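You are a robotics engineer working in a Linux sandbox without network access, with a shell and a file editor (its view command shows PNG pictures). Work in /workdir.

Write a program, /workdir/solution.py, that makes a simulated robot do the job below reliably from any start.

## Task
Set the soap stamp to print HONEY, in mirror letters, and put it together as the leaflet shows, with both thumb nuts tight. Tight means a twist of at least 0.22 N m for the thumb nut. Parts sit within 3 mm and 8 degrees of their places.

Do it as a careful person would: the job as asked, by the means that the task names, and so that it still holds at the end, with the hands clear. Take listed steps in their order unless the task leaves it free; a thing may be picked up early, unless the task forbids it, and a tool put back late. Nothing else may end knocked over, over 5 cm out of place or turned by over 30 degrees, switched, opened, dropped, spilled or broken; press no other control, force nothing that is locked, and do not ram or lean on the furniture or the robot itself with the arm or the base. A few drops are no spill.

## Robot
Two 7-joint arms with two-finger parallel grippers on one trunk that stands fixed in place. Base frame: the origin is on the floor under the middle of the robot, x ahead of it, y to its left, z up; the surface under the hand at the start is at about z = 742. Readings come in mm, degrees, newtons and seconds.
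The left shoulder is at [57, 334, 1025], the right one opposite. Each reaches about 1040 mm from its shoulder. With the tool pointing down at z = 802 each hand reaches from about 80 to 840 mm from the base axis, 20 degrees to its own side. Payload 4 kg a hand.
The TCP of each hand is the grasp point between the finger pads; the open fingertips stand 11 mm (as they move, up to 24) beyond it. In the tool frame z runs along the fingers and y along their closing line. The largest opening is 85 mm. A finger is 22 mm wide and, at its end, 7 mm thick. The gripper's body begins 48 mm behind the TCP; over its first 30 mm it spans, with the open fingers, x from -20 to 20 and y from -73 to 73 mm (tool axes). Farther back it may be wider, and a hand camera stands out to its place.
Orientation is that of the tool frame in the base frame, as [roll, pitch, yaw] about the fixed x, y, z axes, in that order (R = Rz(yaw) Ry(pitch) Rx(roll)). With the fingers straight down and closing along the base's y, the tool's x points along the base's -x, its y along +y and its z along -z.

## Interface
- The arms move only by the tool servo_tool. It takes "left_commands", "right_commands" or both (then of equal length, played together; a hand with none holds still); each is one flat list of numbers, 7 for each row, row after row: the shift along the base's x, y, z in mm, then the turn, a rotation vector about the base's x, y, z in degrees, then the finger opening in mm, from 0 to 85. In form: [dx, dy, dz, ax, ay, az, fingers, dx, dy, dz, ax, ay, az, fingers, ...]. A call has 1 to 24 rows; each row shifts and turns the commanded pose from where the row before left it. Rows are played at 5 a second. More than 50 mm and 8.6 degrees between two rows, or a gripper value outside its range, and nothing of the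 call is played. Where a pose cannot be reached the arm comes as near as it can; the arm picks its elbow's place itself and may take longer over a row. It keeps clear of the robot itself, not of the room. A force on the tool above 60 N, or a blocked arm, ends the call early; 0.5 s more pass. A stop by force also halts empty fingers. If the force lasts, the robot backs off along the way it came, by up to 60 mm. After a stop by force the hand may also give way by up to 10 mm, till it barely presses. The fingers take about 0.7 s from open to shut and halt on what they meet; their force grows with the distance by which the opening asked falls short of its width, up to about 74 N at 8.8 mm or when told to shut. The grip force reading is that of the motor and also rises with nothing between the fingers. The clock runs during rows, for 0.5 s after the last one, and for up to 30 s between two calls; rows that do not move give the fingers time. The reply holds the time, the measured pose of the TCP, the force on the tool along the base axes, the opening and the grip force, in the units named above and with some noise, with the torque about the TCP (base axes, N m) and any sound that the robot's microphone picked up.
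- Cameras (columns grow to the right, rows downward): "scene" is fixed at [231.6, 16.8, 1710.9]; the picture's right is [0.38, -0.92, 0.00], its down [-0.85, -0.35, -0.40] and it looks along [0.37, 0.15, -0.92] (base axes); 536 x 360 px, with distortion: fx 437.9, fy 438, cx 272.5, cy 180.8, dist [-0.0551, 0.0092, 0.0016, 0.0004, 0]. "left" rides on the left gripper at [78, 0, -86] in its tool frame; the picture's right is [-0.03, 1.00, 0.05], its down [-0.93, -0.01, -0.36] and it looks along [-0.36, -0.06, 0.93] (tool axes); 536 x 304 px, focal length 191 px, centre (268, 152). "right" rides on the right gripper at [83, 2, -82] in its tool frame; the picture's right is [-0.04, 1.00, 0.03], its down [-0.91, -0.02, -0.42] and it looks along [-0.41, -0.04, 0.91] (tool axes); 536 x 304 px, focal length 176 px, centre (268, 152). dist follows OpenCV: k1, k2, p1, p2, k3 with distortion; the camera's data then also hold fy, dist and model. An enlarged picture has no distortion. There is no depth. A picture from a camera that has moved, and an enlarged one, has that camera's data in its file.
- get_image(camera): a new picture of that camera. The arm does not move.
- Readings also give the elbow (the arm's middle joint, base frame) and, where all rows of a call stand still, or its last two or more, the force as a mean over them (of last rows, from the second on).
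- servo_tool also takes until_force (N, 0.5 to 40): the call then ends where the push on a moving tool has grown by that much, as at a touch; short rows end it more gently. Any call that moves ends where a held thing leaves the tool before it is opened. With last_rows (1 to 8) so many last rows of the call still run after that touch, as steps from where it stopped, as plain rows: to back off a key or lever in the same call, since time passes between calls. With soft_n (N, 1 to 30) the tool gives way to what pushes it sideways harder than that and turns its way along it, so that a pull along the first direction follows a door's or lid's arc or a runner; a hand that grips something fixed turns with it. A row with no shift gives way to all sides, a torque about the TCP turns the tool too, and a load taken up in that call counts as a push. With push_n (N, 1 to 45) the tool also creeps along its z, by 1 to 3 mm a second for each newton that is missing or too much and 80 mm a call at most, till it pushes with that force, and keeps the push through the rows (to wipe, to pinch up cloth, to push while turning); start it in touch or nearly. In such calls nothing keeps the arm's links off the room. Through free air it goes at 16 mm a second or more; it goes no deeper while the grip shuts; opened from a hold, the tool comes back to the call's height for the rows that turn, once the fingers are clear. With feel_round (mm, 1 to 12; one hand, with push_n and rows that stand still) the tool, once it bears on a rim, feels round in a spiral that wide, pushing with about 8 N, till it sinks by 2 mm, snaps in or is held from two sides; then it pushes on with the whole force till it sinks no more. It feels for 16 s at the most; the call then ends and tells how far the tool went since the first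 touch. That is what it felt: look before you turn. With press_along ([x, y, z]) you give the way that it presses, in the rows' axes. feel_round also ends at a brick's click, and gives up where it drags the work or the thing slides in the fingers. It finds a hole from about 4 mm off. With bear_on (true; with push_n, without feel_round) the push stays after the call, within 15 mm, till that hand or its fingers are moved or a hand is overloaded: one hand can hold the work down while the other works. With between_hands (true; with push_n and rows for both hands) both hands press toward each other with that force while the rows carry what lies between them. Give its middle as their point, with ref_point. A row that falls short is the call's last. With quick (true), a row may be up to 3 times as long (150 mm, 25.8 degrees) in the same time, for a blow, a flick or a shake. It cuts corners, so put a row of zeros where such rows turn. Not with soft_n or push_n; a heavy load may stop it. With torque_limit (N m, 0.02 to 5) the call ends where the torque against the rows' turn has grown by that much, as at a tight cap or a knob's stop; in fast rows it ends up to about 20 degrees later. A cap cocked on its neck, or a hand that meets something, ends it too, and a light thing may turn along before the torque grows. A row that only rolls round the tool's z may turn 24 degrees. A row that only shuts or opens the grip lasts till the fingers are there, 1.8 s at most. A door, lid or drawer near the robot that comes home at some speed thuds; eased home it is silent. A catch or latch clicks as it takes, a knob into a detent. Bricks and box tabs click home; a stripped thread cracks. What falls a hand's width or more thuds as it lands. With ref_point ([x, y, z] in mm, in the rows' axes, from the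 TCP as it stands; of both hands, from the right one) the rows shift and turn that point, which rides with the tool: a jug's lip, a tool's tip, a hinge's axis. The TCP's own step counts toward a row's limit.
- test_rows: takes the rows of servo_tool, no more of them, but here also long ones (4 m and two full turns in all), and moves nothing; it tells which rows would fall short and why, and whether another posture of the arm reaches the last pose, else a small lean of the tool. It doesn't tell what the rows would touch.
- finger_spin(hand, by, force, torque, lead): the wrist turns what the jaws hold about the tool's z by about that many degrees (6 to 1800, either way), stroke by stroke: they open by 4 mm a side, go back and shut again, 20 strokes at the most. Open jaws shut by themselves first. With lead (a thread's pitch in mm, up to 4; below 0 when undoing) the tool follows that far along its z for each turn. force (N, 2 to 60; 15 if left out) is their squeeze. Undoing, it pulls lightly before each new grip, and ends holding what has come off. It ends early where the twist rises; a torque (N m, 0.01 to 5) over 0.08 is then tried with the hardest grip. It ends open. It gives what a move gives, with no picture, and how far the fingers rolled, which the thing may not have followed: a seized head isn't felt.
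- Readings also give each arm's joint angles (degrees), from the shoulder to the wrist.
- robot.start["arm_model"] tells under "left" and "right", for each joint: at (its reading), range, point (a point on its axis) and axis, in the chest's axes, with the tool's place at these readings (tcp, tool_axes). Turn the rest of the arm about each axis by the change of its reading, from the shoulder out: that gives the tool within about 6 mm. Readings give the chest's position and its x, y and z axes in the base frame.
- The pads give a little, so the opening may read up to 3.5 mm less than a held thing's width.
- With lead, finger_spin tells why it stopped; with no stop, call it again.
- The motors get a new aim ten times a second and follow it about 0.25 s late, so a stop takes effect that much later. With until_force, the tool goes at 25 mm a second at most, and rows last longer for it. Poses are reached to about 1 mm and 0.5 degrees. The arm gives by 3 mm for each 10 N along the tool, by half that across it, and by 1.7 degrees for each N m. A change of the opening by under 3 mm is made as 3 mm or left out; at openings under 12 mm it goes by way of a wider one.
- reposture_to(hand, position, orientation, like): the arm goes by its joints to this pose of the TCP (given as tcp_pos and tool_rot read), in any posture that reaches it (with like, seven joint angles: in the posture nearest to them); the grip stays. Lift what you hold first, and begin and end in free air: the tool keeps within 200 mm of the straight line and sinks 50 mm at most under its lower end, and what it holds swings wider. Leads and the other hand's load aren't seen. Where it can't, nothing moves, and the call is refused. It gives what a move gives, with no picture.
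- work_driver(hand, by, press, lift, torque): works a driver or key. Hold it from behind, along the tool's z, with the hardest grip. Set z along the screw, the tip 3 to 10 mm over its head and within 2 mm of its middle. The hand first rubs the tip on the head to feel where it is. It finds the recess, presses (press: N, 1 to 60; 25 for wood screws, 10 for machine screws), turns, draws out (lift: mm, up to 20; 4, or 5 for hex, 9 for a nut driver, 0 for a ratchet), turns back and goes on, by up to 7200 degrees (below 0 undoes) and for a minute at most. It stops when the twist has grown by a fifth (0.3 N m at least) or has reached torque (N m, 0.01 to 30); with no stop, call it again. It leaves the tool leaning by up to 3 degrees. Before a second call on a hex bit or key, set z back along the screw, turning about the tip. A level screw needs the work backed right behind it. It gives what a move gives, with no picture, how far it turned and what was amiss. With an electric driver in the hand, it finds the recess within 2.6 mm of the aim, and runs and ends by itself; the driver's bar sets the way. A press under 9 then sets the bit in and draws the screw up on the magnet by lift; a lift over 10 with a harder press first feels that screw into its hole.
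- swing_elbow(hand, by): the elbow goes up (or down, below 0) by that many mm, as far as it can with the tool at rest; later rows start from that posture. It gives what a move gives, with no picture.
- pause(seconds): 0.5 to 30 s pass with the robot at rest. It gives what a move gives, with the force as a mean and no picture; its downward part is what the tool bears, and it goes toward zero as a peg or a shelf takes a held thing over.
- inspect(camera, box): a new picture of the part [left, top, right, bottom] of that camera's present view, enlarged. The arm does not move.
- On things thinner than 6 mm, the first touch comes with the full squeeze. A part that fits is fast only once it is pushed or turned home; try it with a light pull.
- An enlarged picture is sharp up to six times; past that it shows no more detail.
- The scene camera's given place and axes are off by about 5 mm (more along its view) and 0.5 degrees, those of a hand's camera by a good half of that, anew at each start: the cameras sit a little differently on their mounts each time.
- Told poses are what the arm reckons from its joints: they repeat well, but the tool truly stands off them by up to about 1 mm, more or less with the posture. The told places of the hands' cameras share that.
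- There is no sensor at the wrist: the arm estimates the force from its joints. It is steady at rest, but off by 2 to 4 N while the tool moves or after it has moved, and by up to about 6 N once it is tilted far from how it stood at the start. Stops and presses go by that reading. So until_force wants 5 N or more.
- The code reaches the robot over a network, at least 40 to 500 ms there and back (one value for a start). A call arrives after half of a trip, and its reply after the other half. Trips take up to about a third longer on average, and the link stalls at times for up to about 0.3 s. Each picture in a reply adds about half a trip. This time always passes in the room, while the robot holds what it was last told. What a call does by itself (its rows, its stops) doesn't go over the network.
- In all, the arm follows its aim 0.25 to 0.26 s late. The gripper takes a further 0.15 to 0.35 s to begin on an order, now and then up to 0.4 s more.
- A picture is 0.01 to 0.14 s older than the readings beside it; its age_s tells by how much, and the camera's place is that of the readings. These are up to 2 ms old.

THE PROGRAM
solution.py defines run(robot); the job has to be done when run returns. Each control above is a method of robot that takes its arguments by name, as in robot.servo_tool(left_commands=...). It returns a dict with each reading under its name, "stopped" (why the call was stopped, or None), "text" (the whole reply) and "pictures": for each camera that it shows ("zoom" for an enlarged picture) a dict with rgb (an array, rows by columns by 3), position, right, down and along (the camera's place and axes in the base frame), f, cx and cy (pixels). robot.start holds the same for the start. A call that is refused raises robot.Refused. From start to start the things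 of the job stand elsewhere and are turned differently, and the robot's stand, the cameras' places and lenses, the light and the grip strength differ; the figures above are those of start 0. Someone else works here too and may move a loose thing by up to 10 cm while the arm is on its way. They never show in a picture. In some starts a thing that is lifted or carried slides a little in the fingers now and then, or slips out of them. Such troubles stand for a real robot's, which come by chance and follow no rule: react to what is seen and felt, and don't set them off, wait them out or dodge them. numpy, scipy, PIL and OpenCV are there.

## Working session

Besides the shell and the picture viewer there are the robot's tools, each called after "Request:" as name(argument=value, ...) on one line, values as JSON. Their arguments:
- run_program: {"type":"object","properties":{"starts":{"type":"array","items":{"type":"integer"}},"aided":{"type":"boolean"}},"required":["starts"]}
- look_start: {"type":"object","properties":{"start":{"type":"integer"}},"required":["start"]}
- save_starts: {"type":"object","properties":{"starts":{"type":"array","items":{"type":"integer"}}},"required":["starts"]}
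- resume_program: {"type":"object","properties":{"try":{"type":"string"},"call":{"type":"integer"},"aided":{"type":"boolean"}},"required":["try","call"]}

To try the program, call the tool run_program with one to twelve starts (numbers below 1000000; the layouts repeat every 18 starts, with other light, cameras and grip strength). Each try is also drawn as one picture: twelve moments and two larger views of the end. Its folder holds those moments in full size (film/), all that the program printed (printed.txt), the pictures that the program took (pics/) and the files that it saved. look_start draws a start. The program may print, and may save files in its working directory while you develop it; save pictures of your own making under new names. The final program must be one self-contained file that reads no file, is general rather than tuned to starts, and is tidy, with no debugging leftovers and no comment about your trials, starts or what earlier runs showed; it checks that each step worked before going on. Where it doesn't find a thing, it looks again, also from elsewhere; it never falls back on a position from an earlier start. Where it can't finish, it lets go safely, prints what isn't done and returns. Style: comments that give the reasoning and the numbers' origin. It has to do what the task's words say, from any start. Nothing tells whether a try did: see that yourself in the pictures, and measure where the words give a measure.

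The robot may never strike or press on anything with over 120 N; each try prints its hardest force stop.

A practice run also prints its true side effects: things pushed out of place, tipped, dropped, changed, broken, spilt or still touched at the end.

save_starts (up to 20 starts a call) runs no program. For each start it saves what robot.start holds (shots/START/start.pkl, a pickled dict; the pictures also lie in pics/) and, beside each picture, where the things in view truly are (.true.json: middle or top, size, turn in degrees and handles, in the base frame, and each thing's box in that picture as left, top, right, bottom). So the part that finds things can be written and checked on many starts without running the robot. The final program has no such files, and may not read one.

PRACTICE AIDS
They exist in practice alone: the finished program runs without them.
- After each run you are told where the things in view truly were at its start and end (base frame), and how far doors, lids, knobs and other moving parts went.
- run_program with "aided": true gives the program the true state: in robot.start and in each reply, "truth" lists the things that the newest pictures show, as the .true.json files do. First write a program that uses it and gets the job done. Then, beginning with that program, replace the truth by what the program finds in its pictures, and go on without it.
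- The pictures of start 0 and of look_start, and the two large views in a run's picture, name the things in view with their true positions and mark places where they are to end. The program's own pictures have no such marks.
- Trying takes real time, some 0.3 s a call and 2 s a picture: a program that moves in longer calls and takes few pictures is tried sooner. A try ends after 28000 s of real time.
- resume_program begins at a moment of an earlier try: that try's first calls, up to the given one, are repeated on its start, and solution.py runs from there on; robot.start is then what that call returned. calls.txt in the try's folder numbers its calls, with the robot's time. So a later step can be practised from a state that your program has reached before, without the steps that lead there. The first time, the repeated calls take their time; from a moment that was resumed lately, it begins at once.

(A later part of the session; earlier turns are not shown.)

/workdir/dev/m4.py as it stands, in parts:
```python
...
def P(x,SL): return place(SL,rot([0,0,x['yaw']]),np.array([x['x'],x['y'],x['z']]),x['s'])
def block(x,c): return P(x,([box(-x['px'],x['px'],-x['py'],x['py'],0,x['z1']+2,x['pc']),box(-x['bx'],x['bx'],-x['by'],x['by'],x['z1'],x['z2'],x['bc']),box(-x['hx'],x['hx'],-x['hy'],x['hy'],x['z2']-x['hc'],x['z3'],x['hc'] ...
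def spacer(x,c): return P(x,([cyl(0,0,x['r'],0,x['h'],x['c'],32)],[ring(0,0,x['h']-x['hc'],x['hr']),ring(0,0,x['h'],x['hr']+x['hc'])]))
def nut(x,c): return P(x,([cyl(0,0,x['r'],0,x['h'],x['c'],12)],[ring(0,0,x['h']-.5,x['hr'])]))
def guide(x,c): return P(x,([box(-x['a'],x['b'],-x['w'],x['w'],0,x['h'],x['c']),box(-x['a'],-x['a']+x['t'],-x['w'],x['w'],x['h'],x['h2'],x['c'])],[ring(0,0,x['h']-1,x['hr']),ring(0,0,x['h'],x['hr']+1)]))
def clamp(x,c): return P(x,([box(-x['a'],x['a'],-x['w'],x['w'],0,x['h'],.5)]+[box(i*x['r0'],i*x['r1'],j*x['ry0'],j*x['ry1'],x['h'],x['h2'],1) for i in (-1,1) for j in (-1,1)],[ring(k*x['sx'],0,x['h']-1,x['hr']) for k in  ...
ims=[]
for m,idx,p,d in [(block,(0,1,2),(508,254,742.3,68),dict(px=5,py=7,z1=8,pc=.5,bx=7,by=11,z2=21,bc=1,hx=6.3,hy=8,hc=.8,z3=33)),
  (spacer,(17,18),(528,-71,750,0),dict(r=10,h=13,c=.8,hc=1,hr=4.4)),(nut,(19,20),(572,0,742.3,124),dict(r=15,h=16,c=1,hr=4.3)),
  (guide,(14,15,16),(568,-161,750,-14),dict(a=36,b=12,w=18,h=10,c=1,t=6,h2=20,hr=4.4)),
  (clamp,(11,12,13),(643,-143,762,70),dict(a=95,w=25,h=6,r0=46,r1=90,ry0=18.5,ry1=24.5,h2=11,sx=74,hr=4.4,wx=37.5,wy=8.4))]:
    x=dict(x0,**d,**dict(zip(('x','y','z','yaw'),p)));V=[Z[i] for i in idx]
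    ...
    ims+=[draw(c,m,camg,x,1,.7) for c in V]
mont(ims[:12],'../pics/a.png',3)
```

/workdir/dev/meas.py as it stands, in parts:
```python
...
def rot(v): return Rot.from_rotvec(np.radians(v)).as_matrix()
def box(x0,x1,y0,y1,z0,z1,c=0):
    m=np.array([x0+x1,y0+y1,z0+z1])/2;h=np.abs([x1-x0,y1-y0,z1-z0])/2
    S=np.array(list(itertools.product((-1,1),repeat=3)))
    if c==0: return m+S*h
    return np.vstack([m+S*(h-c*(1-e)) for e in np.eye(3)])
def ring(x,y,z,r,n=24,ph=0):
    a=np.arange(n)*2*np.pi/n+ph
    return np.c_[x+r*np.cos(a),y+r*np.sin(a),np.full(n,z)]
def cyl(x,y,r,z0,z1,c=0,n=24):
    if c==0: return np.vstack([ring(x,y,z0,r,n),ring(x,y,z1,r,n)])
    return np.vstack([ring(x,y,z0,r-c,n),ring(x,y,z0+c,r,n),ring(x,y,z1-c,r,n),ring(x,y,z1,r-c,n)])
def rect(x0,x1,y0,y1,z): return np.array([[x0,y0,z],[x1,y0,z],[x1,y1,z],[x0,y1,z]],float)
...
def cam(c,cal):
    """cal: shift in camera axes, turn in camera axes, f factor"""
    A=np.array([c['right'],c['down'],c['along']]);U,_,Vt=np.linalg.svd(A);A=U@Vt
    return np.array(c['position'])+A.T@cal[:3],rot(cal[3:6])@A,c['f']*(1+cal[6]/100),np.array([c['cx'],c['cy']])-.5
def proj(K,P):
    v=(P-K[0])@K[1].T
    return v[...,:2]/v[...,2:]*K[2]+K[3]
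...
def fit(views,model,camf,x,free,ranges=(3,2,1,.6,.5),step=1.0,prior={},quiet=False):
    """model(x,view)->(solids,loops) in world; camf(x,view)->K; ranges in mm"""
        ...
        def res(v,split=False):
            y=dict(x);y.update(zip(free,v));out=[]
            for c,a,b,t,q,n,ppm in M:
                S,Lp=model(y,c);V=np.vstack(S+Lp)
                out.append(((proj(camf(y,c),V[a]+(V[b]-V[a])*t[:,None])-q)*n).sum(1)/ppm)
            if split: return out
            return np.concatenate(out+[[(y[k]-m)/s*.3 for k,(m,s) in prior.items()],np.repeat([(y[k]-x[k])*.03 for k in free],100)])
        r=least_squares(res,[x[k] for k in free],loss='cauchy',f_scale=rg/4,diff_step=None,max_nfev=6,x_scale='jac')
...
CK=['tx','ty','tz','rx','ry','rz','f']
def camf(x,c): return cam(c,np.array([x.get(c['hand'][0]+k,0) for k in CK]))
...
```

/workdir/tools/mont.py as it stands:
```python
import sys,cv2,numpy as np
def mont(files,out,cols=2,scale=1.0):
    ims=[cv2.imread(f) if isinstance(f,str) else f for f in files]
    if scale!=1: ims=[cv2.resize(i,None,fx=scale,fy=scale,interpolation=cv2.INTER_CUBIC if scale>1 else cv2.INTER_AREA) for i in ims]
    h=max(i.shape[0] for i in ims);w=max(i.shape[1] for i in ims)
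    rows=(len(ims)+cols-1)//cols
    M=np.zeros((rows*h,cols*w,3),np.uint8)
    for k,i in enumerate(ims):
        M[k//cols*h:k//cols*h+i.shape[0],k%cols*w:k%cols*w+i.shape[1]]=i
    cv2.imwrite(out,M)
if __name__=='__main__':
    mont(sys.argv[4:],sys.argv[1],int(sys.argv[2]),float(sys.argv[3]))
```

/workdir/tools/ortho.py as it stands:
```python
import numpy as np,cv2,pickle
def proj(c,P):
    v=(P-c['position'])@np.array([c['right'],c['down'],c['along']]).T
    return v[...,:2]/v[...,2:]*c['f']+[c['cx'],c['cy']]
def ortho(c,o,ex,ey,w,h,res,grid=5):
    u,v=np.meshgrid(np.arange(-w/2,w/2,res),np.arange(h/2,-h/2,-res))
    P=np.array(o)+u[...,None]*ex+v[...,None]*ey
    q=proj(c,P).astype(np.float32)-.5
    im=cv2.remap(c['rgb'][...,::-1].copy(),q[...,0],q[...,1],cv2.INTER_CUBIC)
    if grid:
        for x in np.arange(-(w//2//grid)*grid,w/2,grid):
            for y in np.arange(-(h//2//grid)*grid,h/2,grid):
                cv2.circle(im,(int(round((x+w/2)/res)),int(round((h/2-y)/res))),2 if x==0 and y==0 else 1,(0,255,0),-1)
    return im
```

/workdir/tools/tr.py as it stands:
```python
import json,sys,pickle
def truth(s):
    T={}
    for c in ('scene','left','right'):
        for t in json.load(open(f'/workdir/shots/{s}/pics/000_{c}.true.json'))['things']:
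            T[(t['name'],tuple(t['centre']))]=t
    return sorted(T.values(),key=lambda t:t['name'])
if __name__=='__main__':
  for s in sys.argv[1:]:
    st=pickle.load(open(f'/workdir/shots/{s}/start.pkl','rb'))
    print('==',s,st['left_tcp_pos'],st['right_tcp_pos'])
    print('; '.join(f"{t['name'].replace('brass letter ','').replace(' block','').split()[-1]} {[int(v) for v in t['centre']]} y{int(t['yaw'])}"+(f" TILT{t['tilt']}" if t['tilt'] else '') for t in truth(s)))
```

View /workdir/pics/a.png

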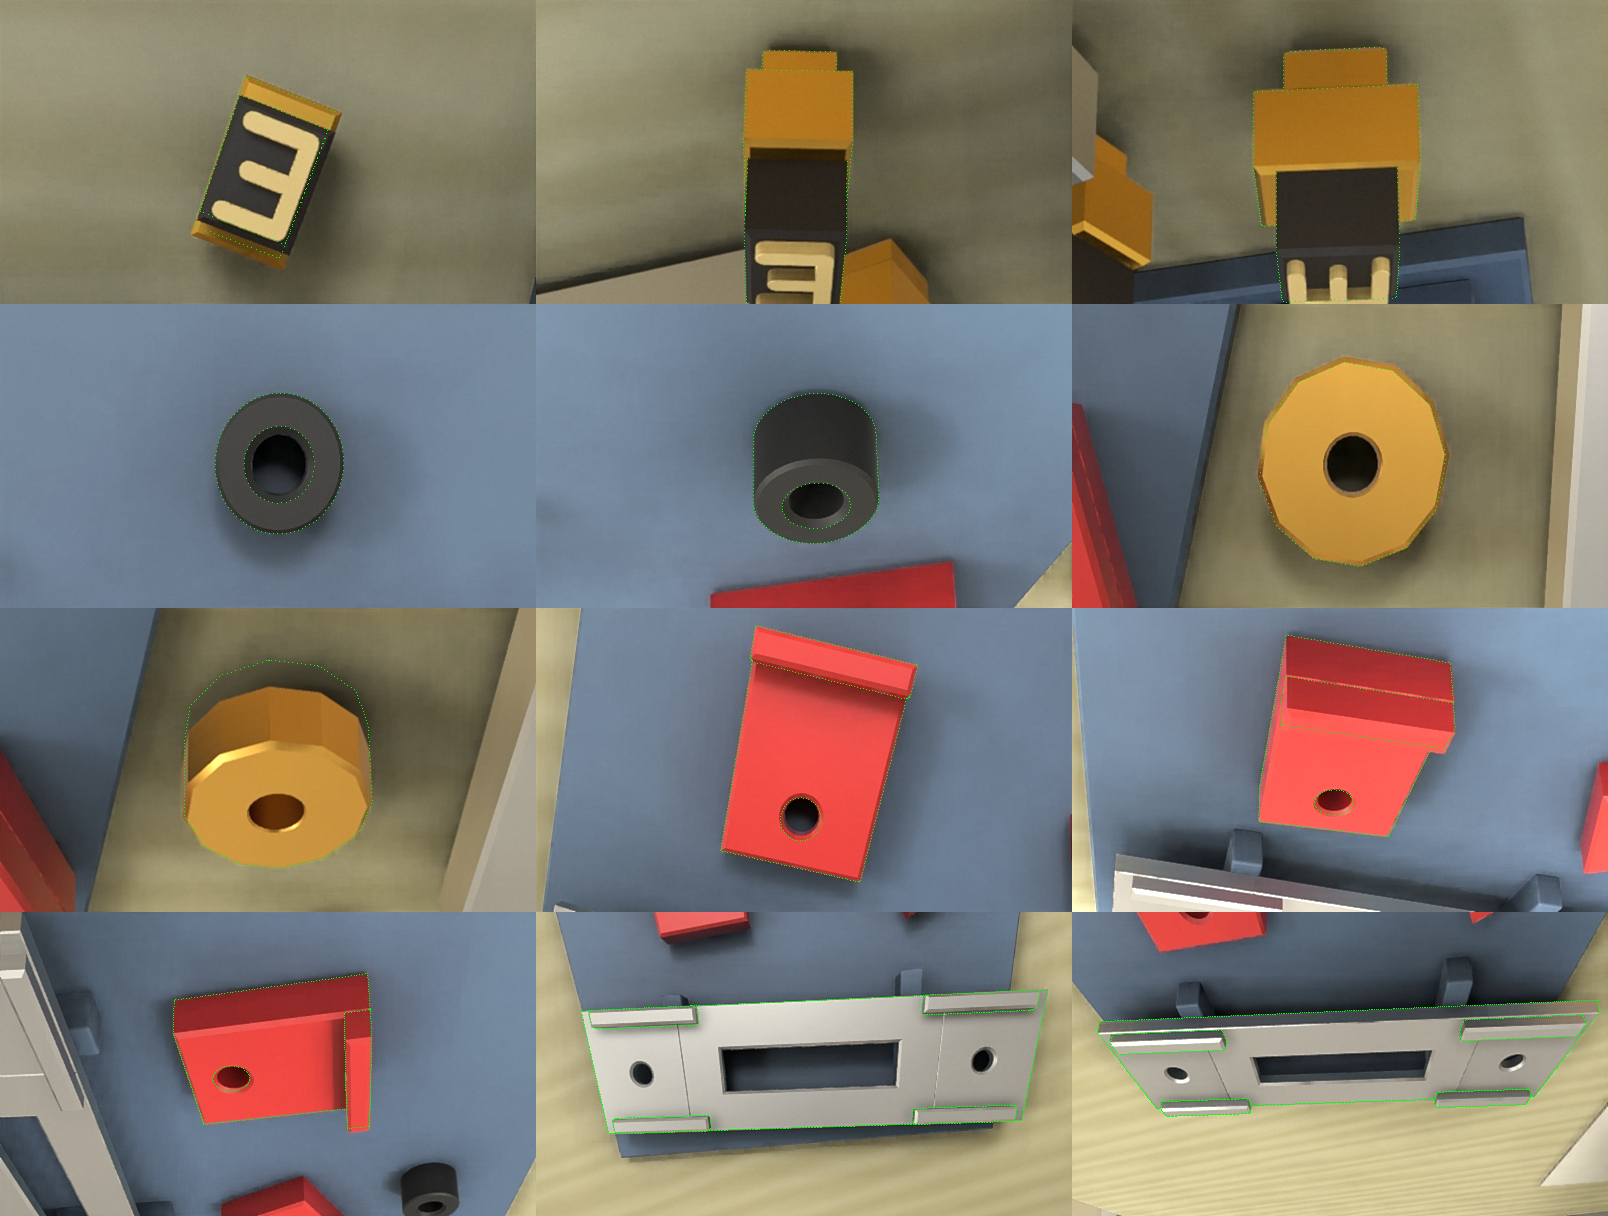

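```bash
cd /workdir/dev && python3 - <<'E'
s=open('meas.py').read()
s=s.replace("[(y[k]-m)/s*.3 for k,(m,s) in prior.items()]","np.repeat([(y[k]-m)/s*.01 for k,(m,s) in prior.items()],900)")
s+='''
def tbox(x0,x1,y0,y1,z0,z1,c):
    x0,x1=min(x0,x1),max(x0,x1);y0,y1=min(y0,y1),max(y0,y1)
    return np.vstack([rect(x0,x1,y0,y1,z0),rect(x0,x1,y0,y1,z1-c),rect(x0+c,x1-c,y0+c,y1-c,z1)])
'''
open('meas.py','w').write(s)
s=open('m4.py').read()
s=s.replace("box(-x['bx']","tbox(-x['bx']").replace("box(-x['hx'],x['hx'],-x['hy'],x['hy'],x['z2']-x['hc']","tbox(-x['hx'],x['hx'],-x['hy'],x['hy'],x['z2']").replace("box(-x['a']","tbox(-x['a']").replace("box(i*","tbox(i*")
s=s.replace("x['h'],.5)]","x['h'],x['c'])]").replace("dict(a=95,","dict(c=.8,a=95,")
s=s.replace("cyl(0,0,x['r'],0,x['h'],x['c'],12)],[ring(0,0,x['h']-.5,x['hr'])]","cyl(0,0,x['r'],x['h0'],16,x['c'],12)],[ring(0,0,16,x['hr'])]").replace("r=15,h=16,c=1,hr=4.3","r=15,h0=4,c=1,hr=4.7")
s=s.replace("ring(k*x['sx'],0,x['h']-1,x['hr'])","ring(k*x['sx'],0,x['h'],x['hr'])").replace("x['wy'],x['h']-1)","x['wy'],x['h'])").replace("hr=4.4,wx=37.5,wy=8.4","hr=5.4,wx=38.5,wy=9.4").replace("a=36,b=12,w=18,h=10","a=36,b=12,w=18,h=12")
s=s.replace("mont(ims[:12]","mont([ims[i] for i in (2,6,7,8,9,10)]")
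open('m4.py','w').write(s)
E
python3 m4.py; cat > m5.py <<'E'
from meas import *
from ortho import ortho
from tr import truth
L=pickle.load(open('../runs/008_start18/log.pkl','rb'))
for c in L: c['rgb']=cv2.imdecode(c['rgb'],1)[...,::-1].copy()
x=dict(t0=10.6,y0=-.08,y1=1.49,y2=6.55,X=10.91,len=37.35,r=4.7,flex=0);cal=[h+k for h in 'lr' for k in CK[:6]];x.update({k:0 for k in cal})
F=[c for c in L if c['tag']=='fing']
x=fit(F,fing,camf,x,[h+k for h in 'lr' for k in CK[:3]],(5,3,2,1,.5),.5)
x=fit(F,fing,camf,x,cal,(.6,.4,.3,.3),.5)
ims=[]
for t in truth(18):
    if 'letter' not in t['name']: continue
    o=np.array(t['centre'])+[0,0,17.7]
    c=min([c for c in L if c['tag']=='survey' and c['position'][1]>o[1]-30],key=lambda c:np.linalg.norm(c['position']-o))
    K=camf(x,c);d=dict(c,position=K[0],right=K[1][0],down=K[1][1],along=K[1][2]);a=np.radians(t['yaw'])
    ims.append(ortho(d,o,1.015*np.array([np.cos(a),np.sin(a),0]),1.015*np.array([-np.sin(a),np.cos(a),0]),20,20,.05,2))
mont(ims,'../pics/b.png',4)
mont(['../pics/a.png','../pics/b.png'],'../pics/c.png',1)
E
python3 m5.py
```

```text
block {'x': 507.74, 'y': 254.28, 'z': 740.99, 'yaw': 68.2, 'px': 3.33, 'py': 7.15, 'z1': 8.85, 'pc': -0.31, 'bx': 7.01, 'by': 11.04, 'z2': 20.87, 'bc': 0.48, 'hx': 6.53, 'hy': 8.04, 'hc': 1.42, 'z3': 33.75} [-0.29 -0.04  0.03  0.24  0.17  0.15  0.04 -0.13 -0.18]
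spacer {'x': 528.33, 'y': -71.04, 'z': 749.53, 'yaw': -0.4, 'r': 10.02, 'h': 13.25, 'c': 0.7, 'hc': 1.04, 'hr': 4.44} [ 0.01  0.03 -0.02 -0.01 -0.03  0.02]
nut {'x': 572.63, 'y': -0.23, 'z': 741.24, 'yaw': 123.73, 'r': 14.68, 'h0': 5.43, 'c': 0.15, 'hr': 4.34} [-0.01  0.07  0.02  0.01 -0.07 -0.02]
guide {'x': 567.44, 'y': -161.38, 'z': 750.36, 'yaw': -14.03, 'a': 36.02, 'b': 12.1, 'w': 18.11, 'h': 11.12, 'c': 1.06, 't': 6.13, 'h2': 18.95, 'hr': 4.46} [-0.17 -0.12 -0.13  0.12  0.32  0.08  0.05 -0.18  0.04]
clamp {'x': 642.95, 'y': -143.04, 'z': 762.04, 'yaw': 69.82, 'c': 0.55, 'a': 95.07, 'w': 25.05, 'h': 5.88, 'r0': 45.98, 'r1': 89.93, 'ry0': 18.2, 'ry1': 24.6, 'h2': 10.62, 'sx': 74.05, 'hr': 5.35, 'wx': 38.94, 'wy': 9.55} [-0.34 -0.07  0.29  0.    0.05 -0.26  0.34  0.03 -0.03]
mad 0.04289858334851468
{'ltx': -0.755, 'lty': -2.295, 'ltz': -1.806, 'rtx': 0.973, 'rty': 1.332, 'rtz': -1.677}
mad 0.02403452269647002
{'ltx': -2.191, 'lty': -2.966, 'ltz': -1.359, 'lrx': 0.432, 'lry': -0.518, 'lrz': 0.425, 'rtx': 0.803, 'rty': 0.992, 'rtz': -1.609, 'rrx': 0.179, 'rry': -0.04, 'rrz': 0.133}
```

View /workdir/pics/c.png

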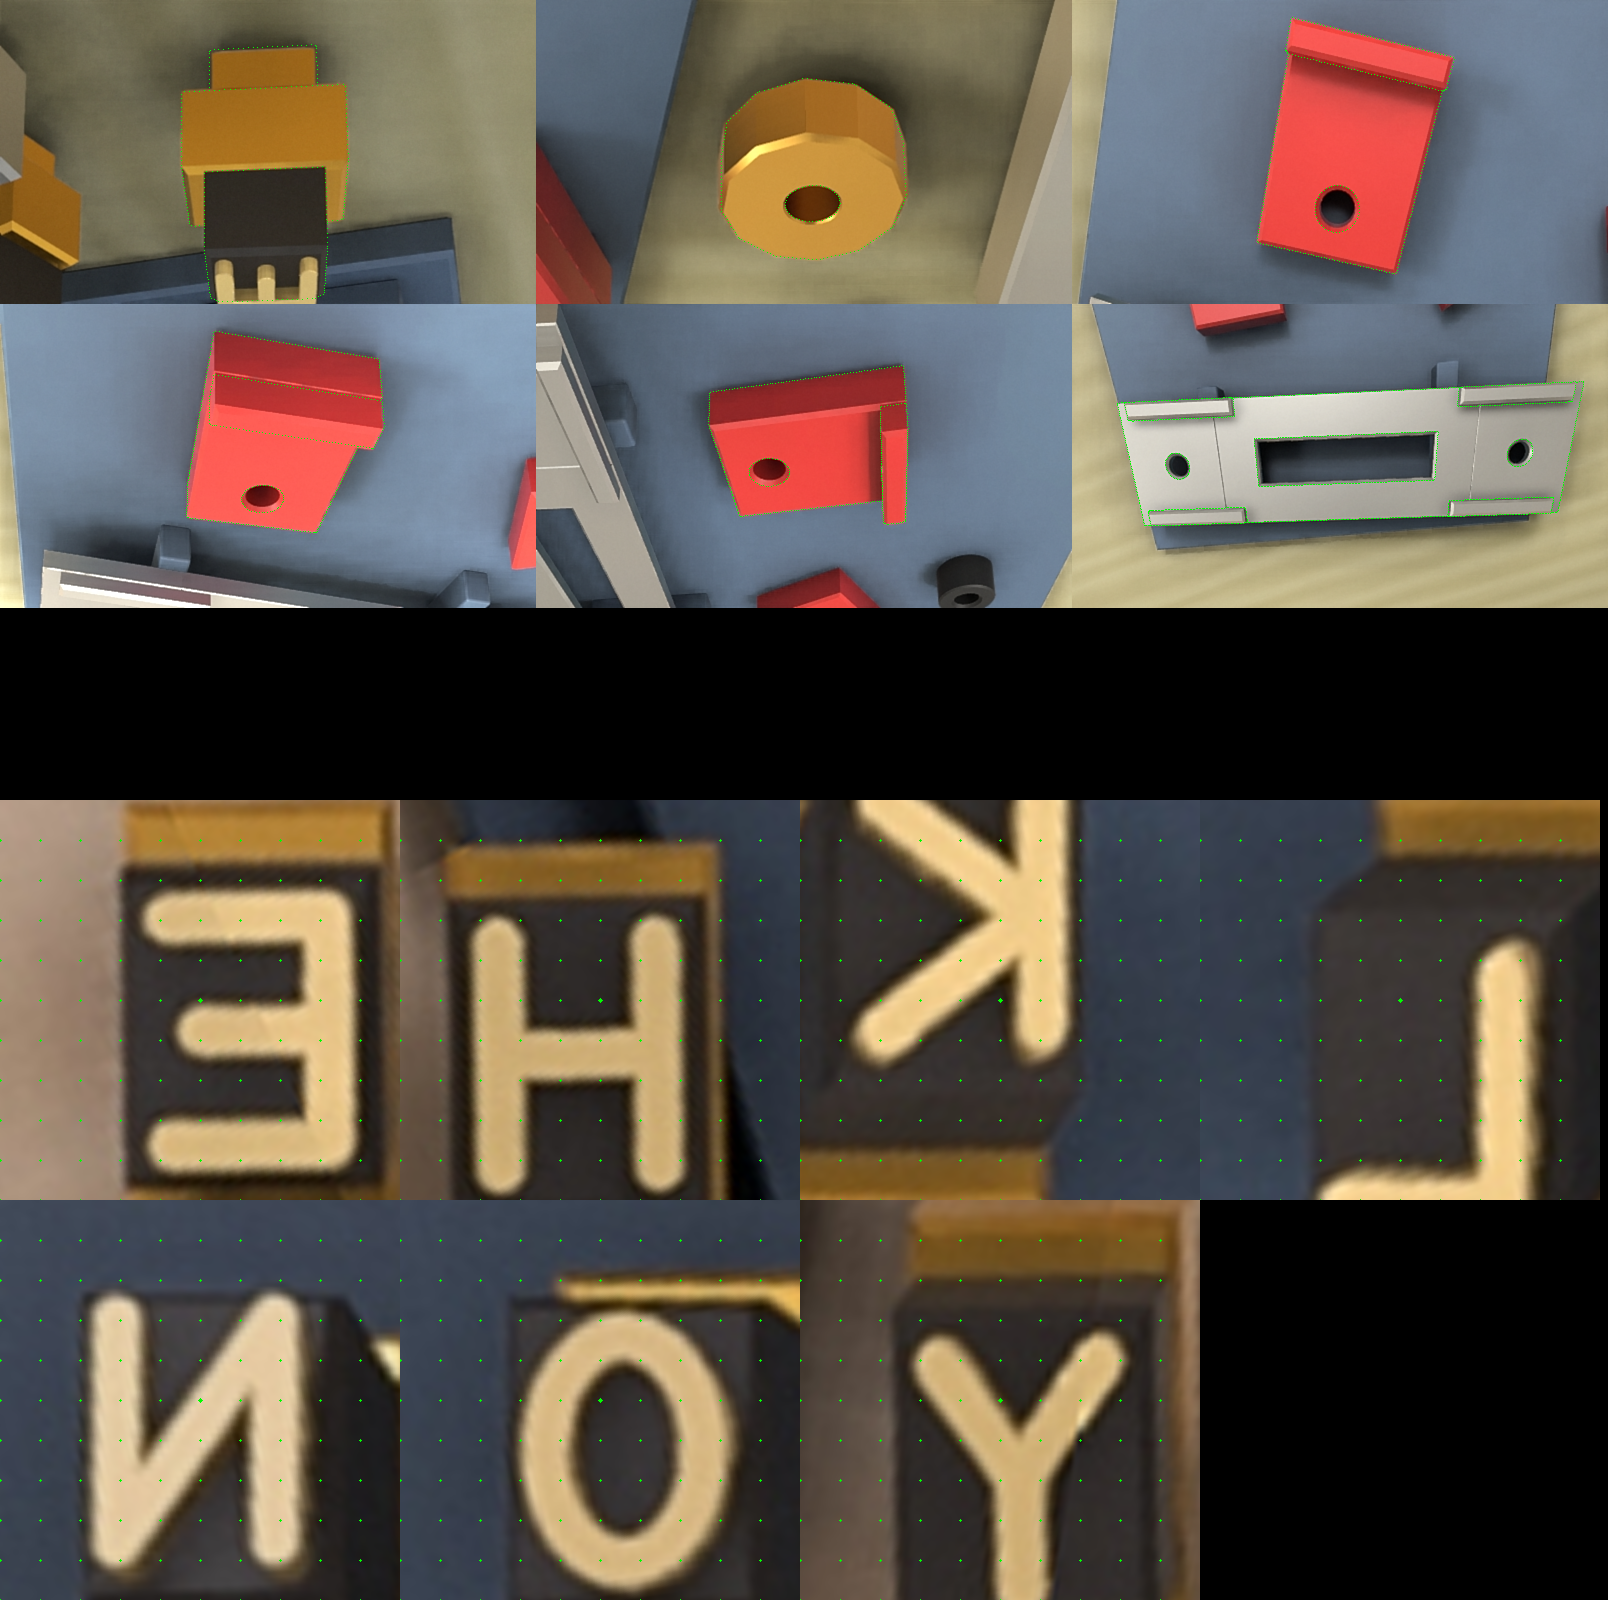

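```bash
cd /workdir/dev && cat > m6.py <<'E'
from meas import *
import glob,time
def nadir(c,z=742,res=.7):
    K=cam(c,np.zeros(7));C=K[0];f=(C[2]-z)/res;A=np.diag([1.,-1,-1])
    W=int(900/res);Kn=np.array([[f,0,W/2],[0,f,W/2],[0,0,1]]);Ko=np.array([[K[2],0,K[3][0]],[0,K[2],K[3][1]],[0,0,1]])
    H=Kn@A@K[1].T@np.linalg.inv(Ko)
    return cv2.warpPerspective(cv2.GaussianBlur(c['rgb'],(0,0),.6),H,(W,W)),H
sift=cv2.SIFT_create(1500)
for d in sorted(glob.glob('../runs/00[78]_*'))[:8]:
  L=pickle.load(open(d+'/log.pkl','rb'))
  for c in L: c['rgb']=cv2.imdecode(c['rgb'],1)[...,::-1].copy()
  for h in 'lr':
    x=dict(t0=10.6,y0=-.08,y1=1.49,y2=6.55,X=10.91,len=37.35,r=4.7,flex=0);cal=[h+k for k in CK[:6]];x.update({k:0 for k in cal})
    F=[c for c in L if c['tag']=='fing' and c['hand'][0]==h]
    x=fit(F,fing,camf,x,cal[:3],(5,3,2,1,.5),.5,quiet=True)
    x=fit(F,fing,camf,x,cal,(.6,.4,.3,.3),.5,quiet=True)
    V=[c for c in L if c['tag']=='survey' and c['hand'][0]==h];KP=[]
    for c in V:
        im,H=nadir(c);k,de=sift.detectAndCompute(im,None)
        KP.append((cv2.perspectiveTransform(np.float64([[p.pt for p in k]]),np.linalg.inv(H))[0],de))
    M=[]
    for i,j in itertools.combinations(range(len(V)),2):
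        m=[a for a,b in cv2.BFMatcher().knnMatch(KP[i][1],KP[j][1],k=2) if a.distance<.75*b.distance]
        if m: M.append([i,j,KP[i][0][[a.queryIdx for a in m]],KP[j][0][[a.trainIdx for a in m]]])
    def gap(v,m):
        i,j,a,b=m;R=[]
        for c,u in ((V[i],a),(V[j],b)):
            K=cam(c,v);R.append((K[0],np.c_[(u-K[3])/K[2],np.ones(len(u))]@K[1]))
        n=np.cross(R[0][1],R[1][1]);l=np.linalg.norm(n,axis=1)
        return np.where(l>.1,n@(R[0][0]-R[1][0])/l,99)
    for m in M:
        k=abs(gap(np.zeros(7),m))<4;m[2]=m[2][k];m[3]=m[3][k]
    r=least_squares(lambda v:np.concatenate([gap(np.r_[0,0,0,v,0],m) for m in M]),np.zeros(3),loss='cauchy',f_scale=.3)
    r2=least_squares(lambda v:np.concatenate([gap(np.r_[0,0,0,v],m) for m in M]),np.zeros(4),loss='cauchy',f_scale=.3)
    print(d[-8:],h,np.array([x[k] for k in cal]),r.x,len(r.fun),round(np.median(abs(r.fun)),2),r2.x,round(np.median(abs(r2.fun)),2))
E
python3 m6.py
```

```text
7_start1 l [ 0.25  0.6   4.52  0.06 -0.07  0.1 ] [-0.03 -0.19  0.2 ] 177 0.24 [-0.01 -0.2   0.2   0.12] 0.23
7_start1 r [-1.52 -0.53 -2.3   0.22  0.24 -0.11] [-0.1   0.26  0.11] 39 0.29 [0.38 0.33 0.08 3.01] 0.25
_start10 l [ 1.5   0.56  1.21 -0.24  0.02  0.07] [-0.02  0.09  0.02] 102 0.21 [-0.08  0.1   0.02 -0.3 ] 0.18
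_start10 r [ 1.5   1.45 -2.99 -0.27 -0.09  0.01] [ 0.11 -0.21  0.02] 245 0.19 [ 0.11 -0.21  0.02  0.  ] 0.19
_start11 l [-0.05  1.34  4.02  0.54  0.25  0.21] [0.54 0.18 0.36] 291 0.41 [0.67 0.18 0.37 1.08] 0.33
_start11 r [-0.42 -0.57  4.39 -0.07  0.12 -0.02] [-0.2   0.41  0.34] 145 0.18 [-0.26  0.37  0.34 -0.36] 0.18
_start18 l [-2.2  -3.05 -1.36  0.48 -0.53  0.4 ] [0.03 0.2  0.13] 164 0.29 [-0.09  0.19  0.12 -0.59] 0.27
_start18 r [ 0.8   0.99 -1.61  0.18 -0.04  0.13] [ 0.4  -0.09  0.16] 87 0.54 [ 0.27 -0.12  0.16 -0.76] 0.5
_start19 l [ 0.92  1.5   0.98 -0.28 -0.02  0.27] [0.01 0.18 0.25] 75 0.3 [-0.03  0.18  0.25 -0.24] 0.28
_start19 r [ 1.2   0.24 -0.46 -0.2   0.28 -0.15] [ 0.01  0.11 -0.13] 83 0.29 [ 0.28  0.21 -0.13  1.52] 0.27
8_start2 l [-1.99  0.24  1.99  0.06 -0.16  0.16] [ 0.35 -0.13  0.11] 281 0.23 [ 0.29 -0.12  0.11 -0.27] 0.23
8_start2 r [ 0.63  1.89 -2.04 -0.56  0.14  0.37] [-0.31  0.28  0.31] 100 0.24 [-0.25  0.31  0.31  0.37] 0.24
8_start3 l [-2.78 -0.71  0.43 -0.37 -0.27  0.22] [-0.14  0.01 -0.05] 213 0.19 [-0.13 -0.   -0.05  0.1 ] 0.19
8_start3 r [ 0.41  1.06  3.98 -0.04  0.13  0.12] [-0.41  0.21  0.1 ] 132 0.28 [-0.35  0.25  0.09  0.34] 0.26
8_start4 l [ 1.71 -2.44 -0.56 -0.04 -0.12  0.34] [-0.09 -0.24  0.31] 85 0.17 [-0.25 -0.17  0.3  -1.07] 0.17
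8_start4 r [ 0.48 -0.06 -0.15 -0.16 -0.23  0.04] [ 0.09 -0.03  0.14] 125 0.31 [0.41 0.12 0.18 1.58] 0.25
```

```bash
cd /workdir/dev && cat > m7.py <<'E'
from meas import *
import glob
from ortho import ortho
from tr import truth
sift=cv2.SIFT_create()
ref=cv2.imread('../runs/002_start0/pics/001_zoom.png')
src=np.float32([[136,-12],[455,147],[345,353],[82,200]]);dst=np.float32([[0,0],[900,0],[900,640],[0,640]])
ref=cv2.warpPerspective(ref,cv2.getPerspectiveTransform(src,dst),(900,640))
k0,d0=sift.detectAndCompute(ref,None);out={}
for d in sorted(glob.glob('../runs/00[78]_*')):
  L=[c for c in pickle.load(open(d+'/log.pkl','rb')) if c['tag']!='fing'];R=[]
  for c in L:
    c['rgb']=cv2.imdecode(c['rgb'],1)[...,::-1].copy()
    k,de=sift.detectAndCompute(c['rgb'],None)
    m=[a for a,b in cv2.BFMatcher().knnMatch(de,d0,k=2) if a.distance<.75*b.distance]
    if len(m)<10: continue
    a=np.float32([k0[a.trainIdx].pt for a in m]);b=np.float32([k[a.queryIdx].pt for a in m])
    H,inl=cv2.findHomography(a,b,cv2.RANSAC,4);inl=inl[:,0]>0
    if inl.sum()>30: R.append((cam(c,np.zeros(7)),a[inl],b[inl]))
  def pts(v,a):
    Rm=rot([0,0,v[3]])@rot([0,-v[4],0]);return np.c_[(640-a[:,1])/640*v[6],(450-a[:,0])/900*v[5],0*a[:,0]]@Rm.T+v[:3]
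  r=least_squares(lambda v:np.concatenate([(proj(K,pts(v,a))-b).ravel() for K,a,b in R]),[780,50,742,0,55,360,260],loss='soft_l1')
  s=int(d.split('start')[1]);b=[t for t in truth(s) if 'base' in t['name']][0]
  print(s,len(R),r.x,np.median(abs(r.fun)).round(1),b['size'][0],b['foot_top_z'][0]);out[s]=r.x
  if s==4:
    v=r.x;Rm=rot([0,0,v[3]])@rot([0,-v[4],0]);c=[c for c in L if c['tag']=='leaflet'][0]
    ims=[ortho(c,v[:3]+Rm[:,0]*120,-Rm[:,1],Rm[:,0],400,300,.5,20)]
    def ax(a): a=np.radians(a);return np.array([np.cos(a),np.sin(a),0])*b['size'][0]/200,np.array([-np.sin(a),np.cos(a),0])*b['size'][0]/200
    S=[c for c in L if c['tag']=='survey']
    ims+=[ortho(S[1],[629,371,755],*ax(-153),400,300,.5,20),ortho(S[8],[600,-149,755],*ax(-97),400,300,.5,20),ortho(S[2],[400,200,747],*ax(0),800,600,1,50)]
    mont(ims,'../pics/a.png',2)
pickle.dump(out,open('leaf.pkl','wb'))
E
python3 m7.py
```

```text
1 3 [802.87  25.19 756.36  -4.54  59.16 415.16 295.82] 1.6 214.0 749.0
10 2 [824.89 -24.51 749.02  -2.34  59.86 451.09 321.18] 0.6 200.0 742.0
11 3 [772.33 141.72 743.86   2.51  58.01 423.61 302.23] 1.0 187.0 744.0
18 3 [754.87 194.61 751.84 -11.08  60.69 395.34 280.96] 1.7 203.0 742.0
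19 3 [804.13  24.71 757.23  -3.53  59.89 411.64 293.79] 0.8 214.0 749.0
2 3 [793.68  28.78 736.4    1.62  58.98 444.25 316.85] 1.0 188.0 732.0
3 3 [819.37  47.46 748.95   8.04  59.48 453.28 322.48] 0.9 185.0 739.0
4 2 [810.86  69.43 760.26  -6.52  59.03 435.92 311.71] 0.6 191.0 747.0
5 2 [824.84  96.94 750.05   0.59  59.56 396.46 282.  ] 0.5 191.0 742.0
6 1 [724.03 104.24 823.43   3.46  60.02 333.94 237.68] 0.4 195.0 743.0
7 2 [806.02 157.54 753.06   4.73  59.12 426.07 303.15] 0.8 208.0 743.0
8 2 [843.85 118.74 760.87  -1.04  59.85 434.43 310.37] 0.7 188.0 740.0
9 4 [769.92 182.49 754.     3.29  59.42 423.55 298.66] 1.1 210.0 742.0
```

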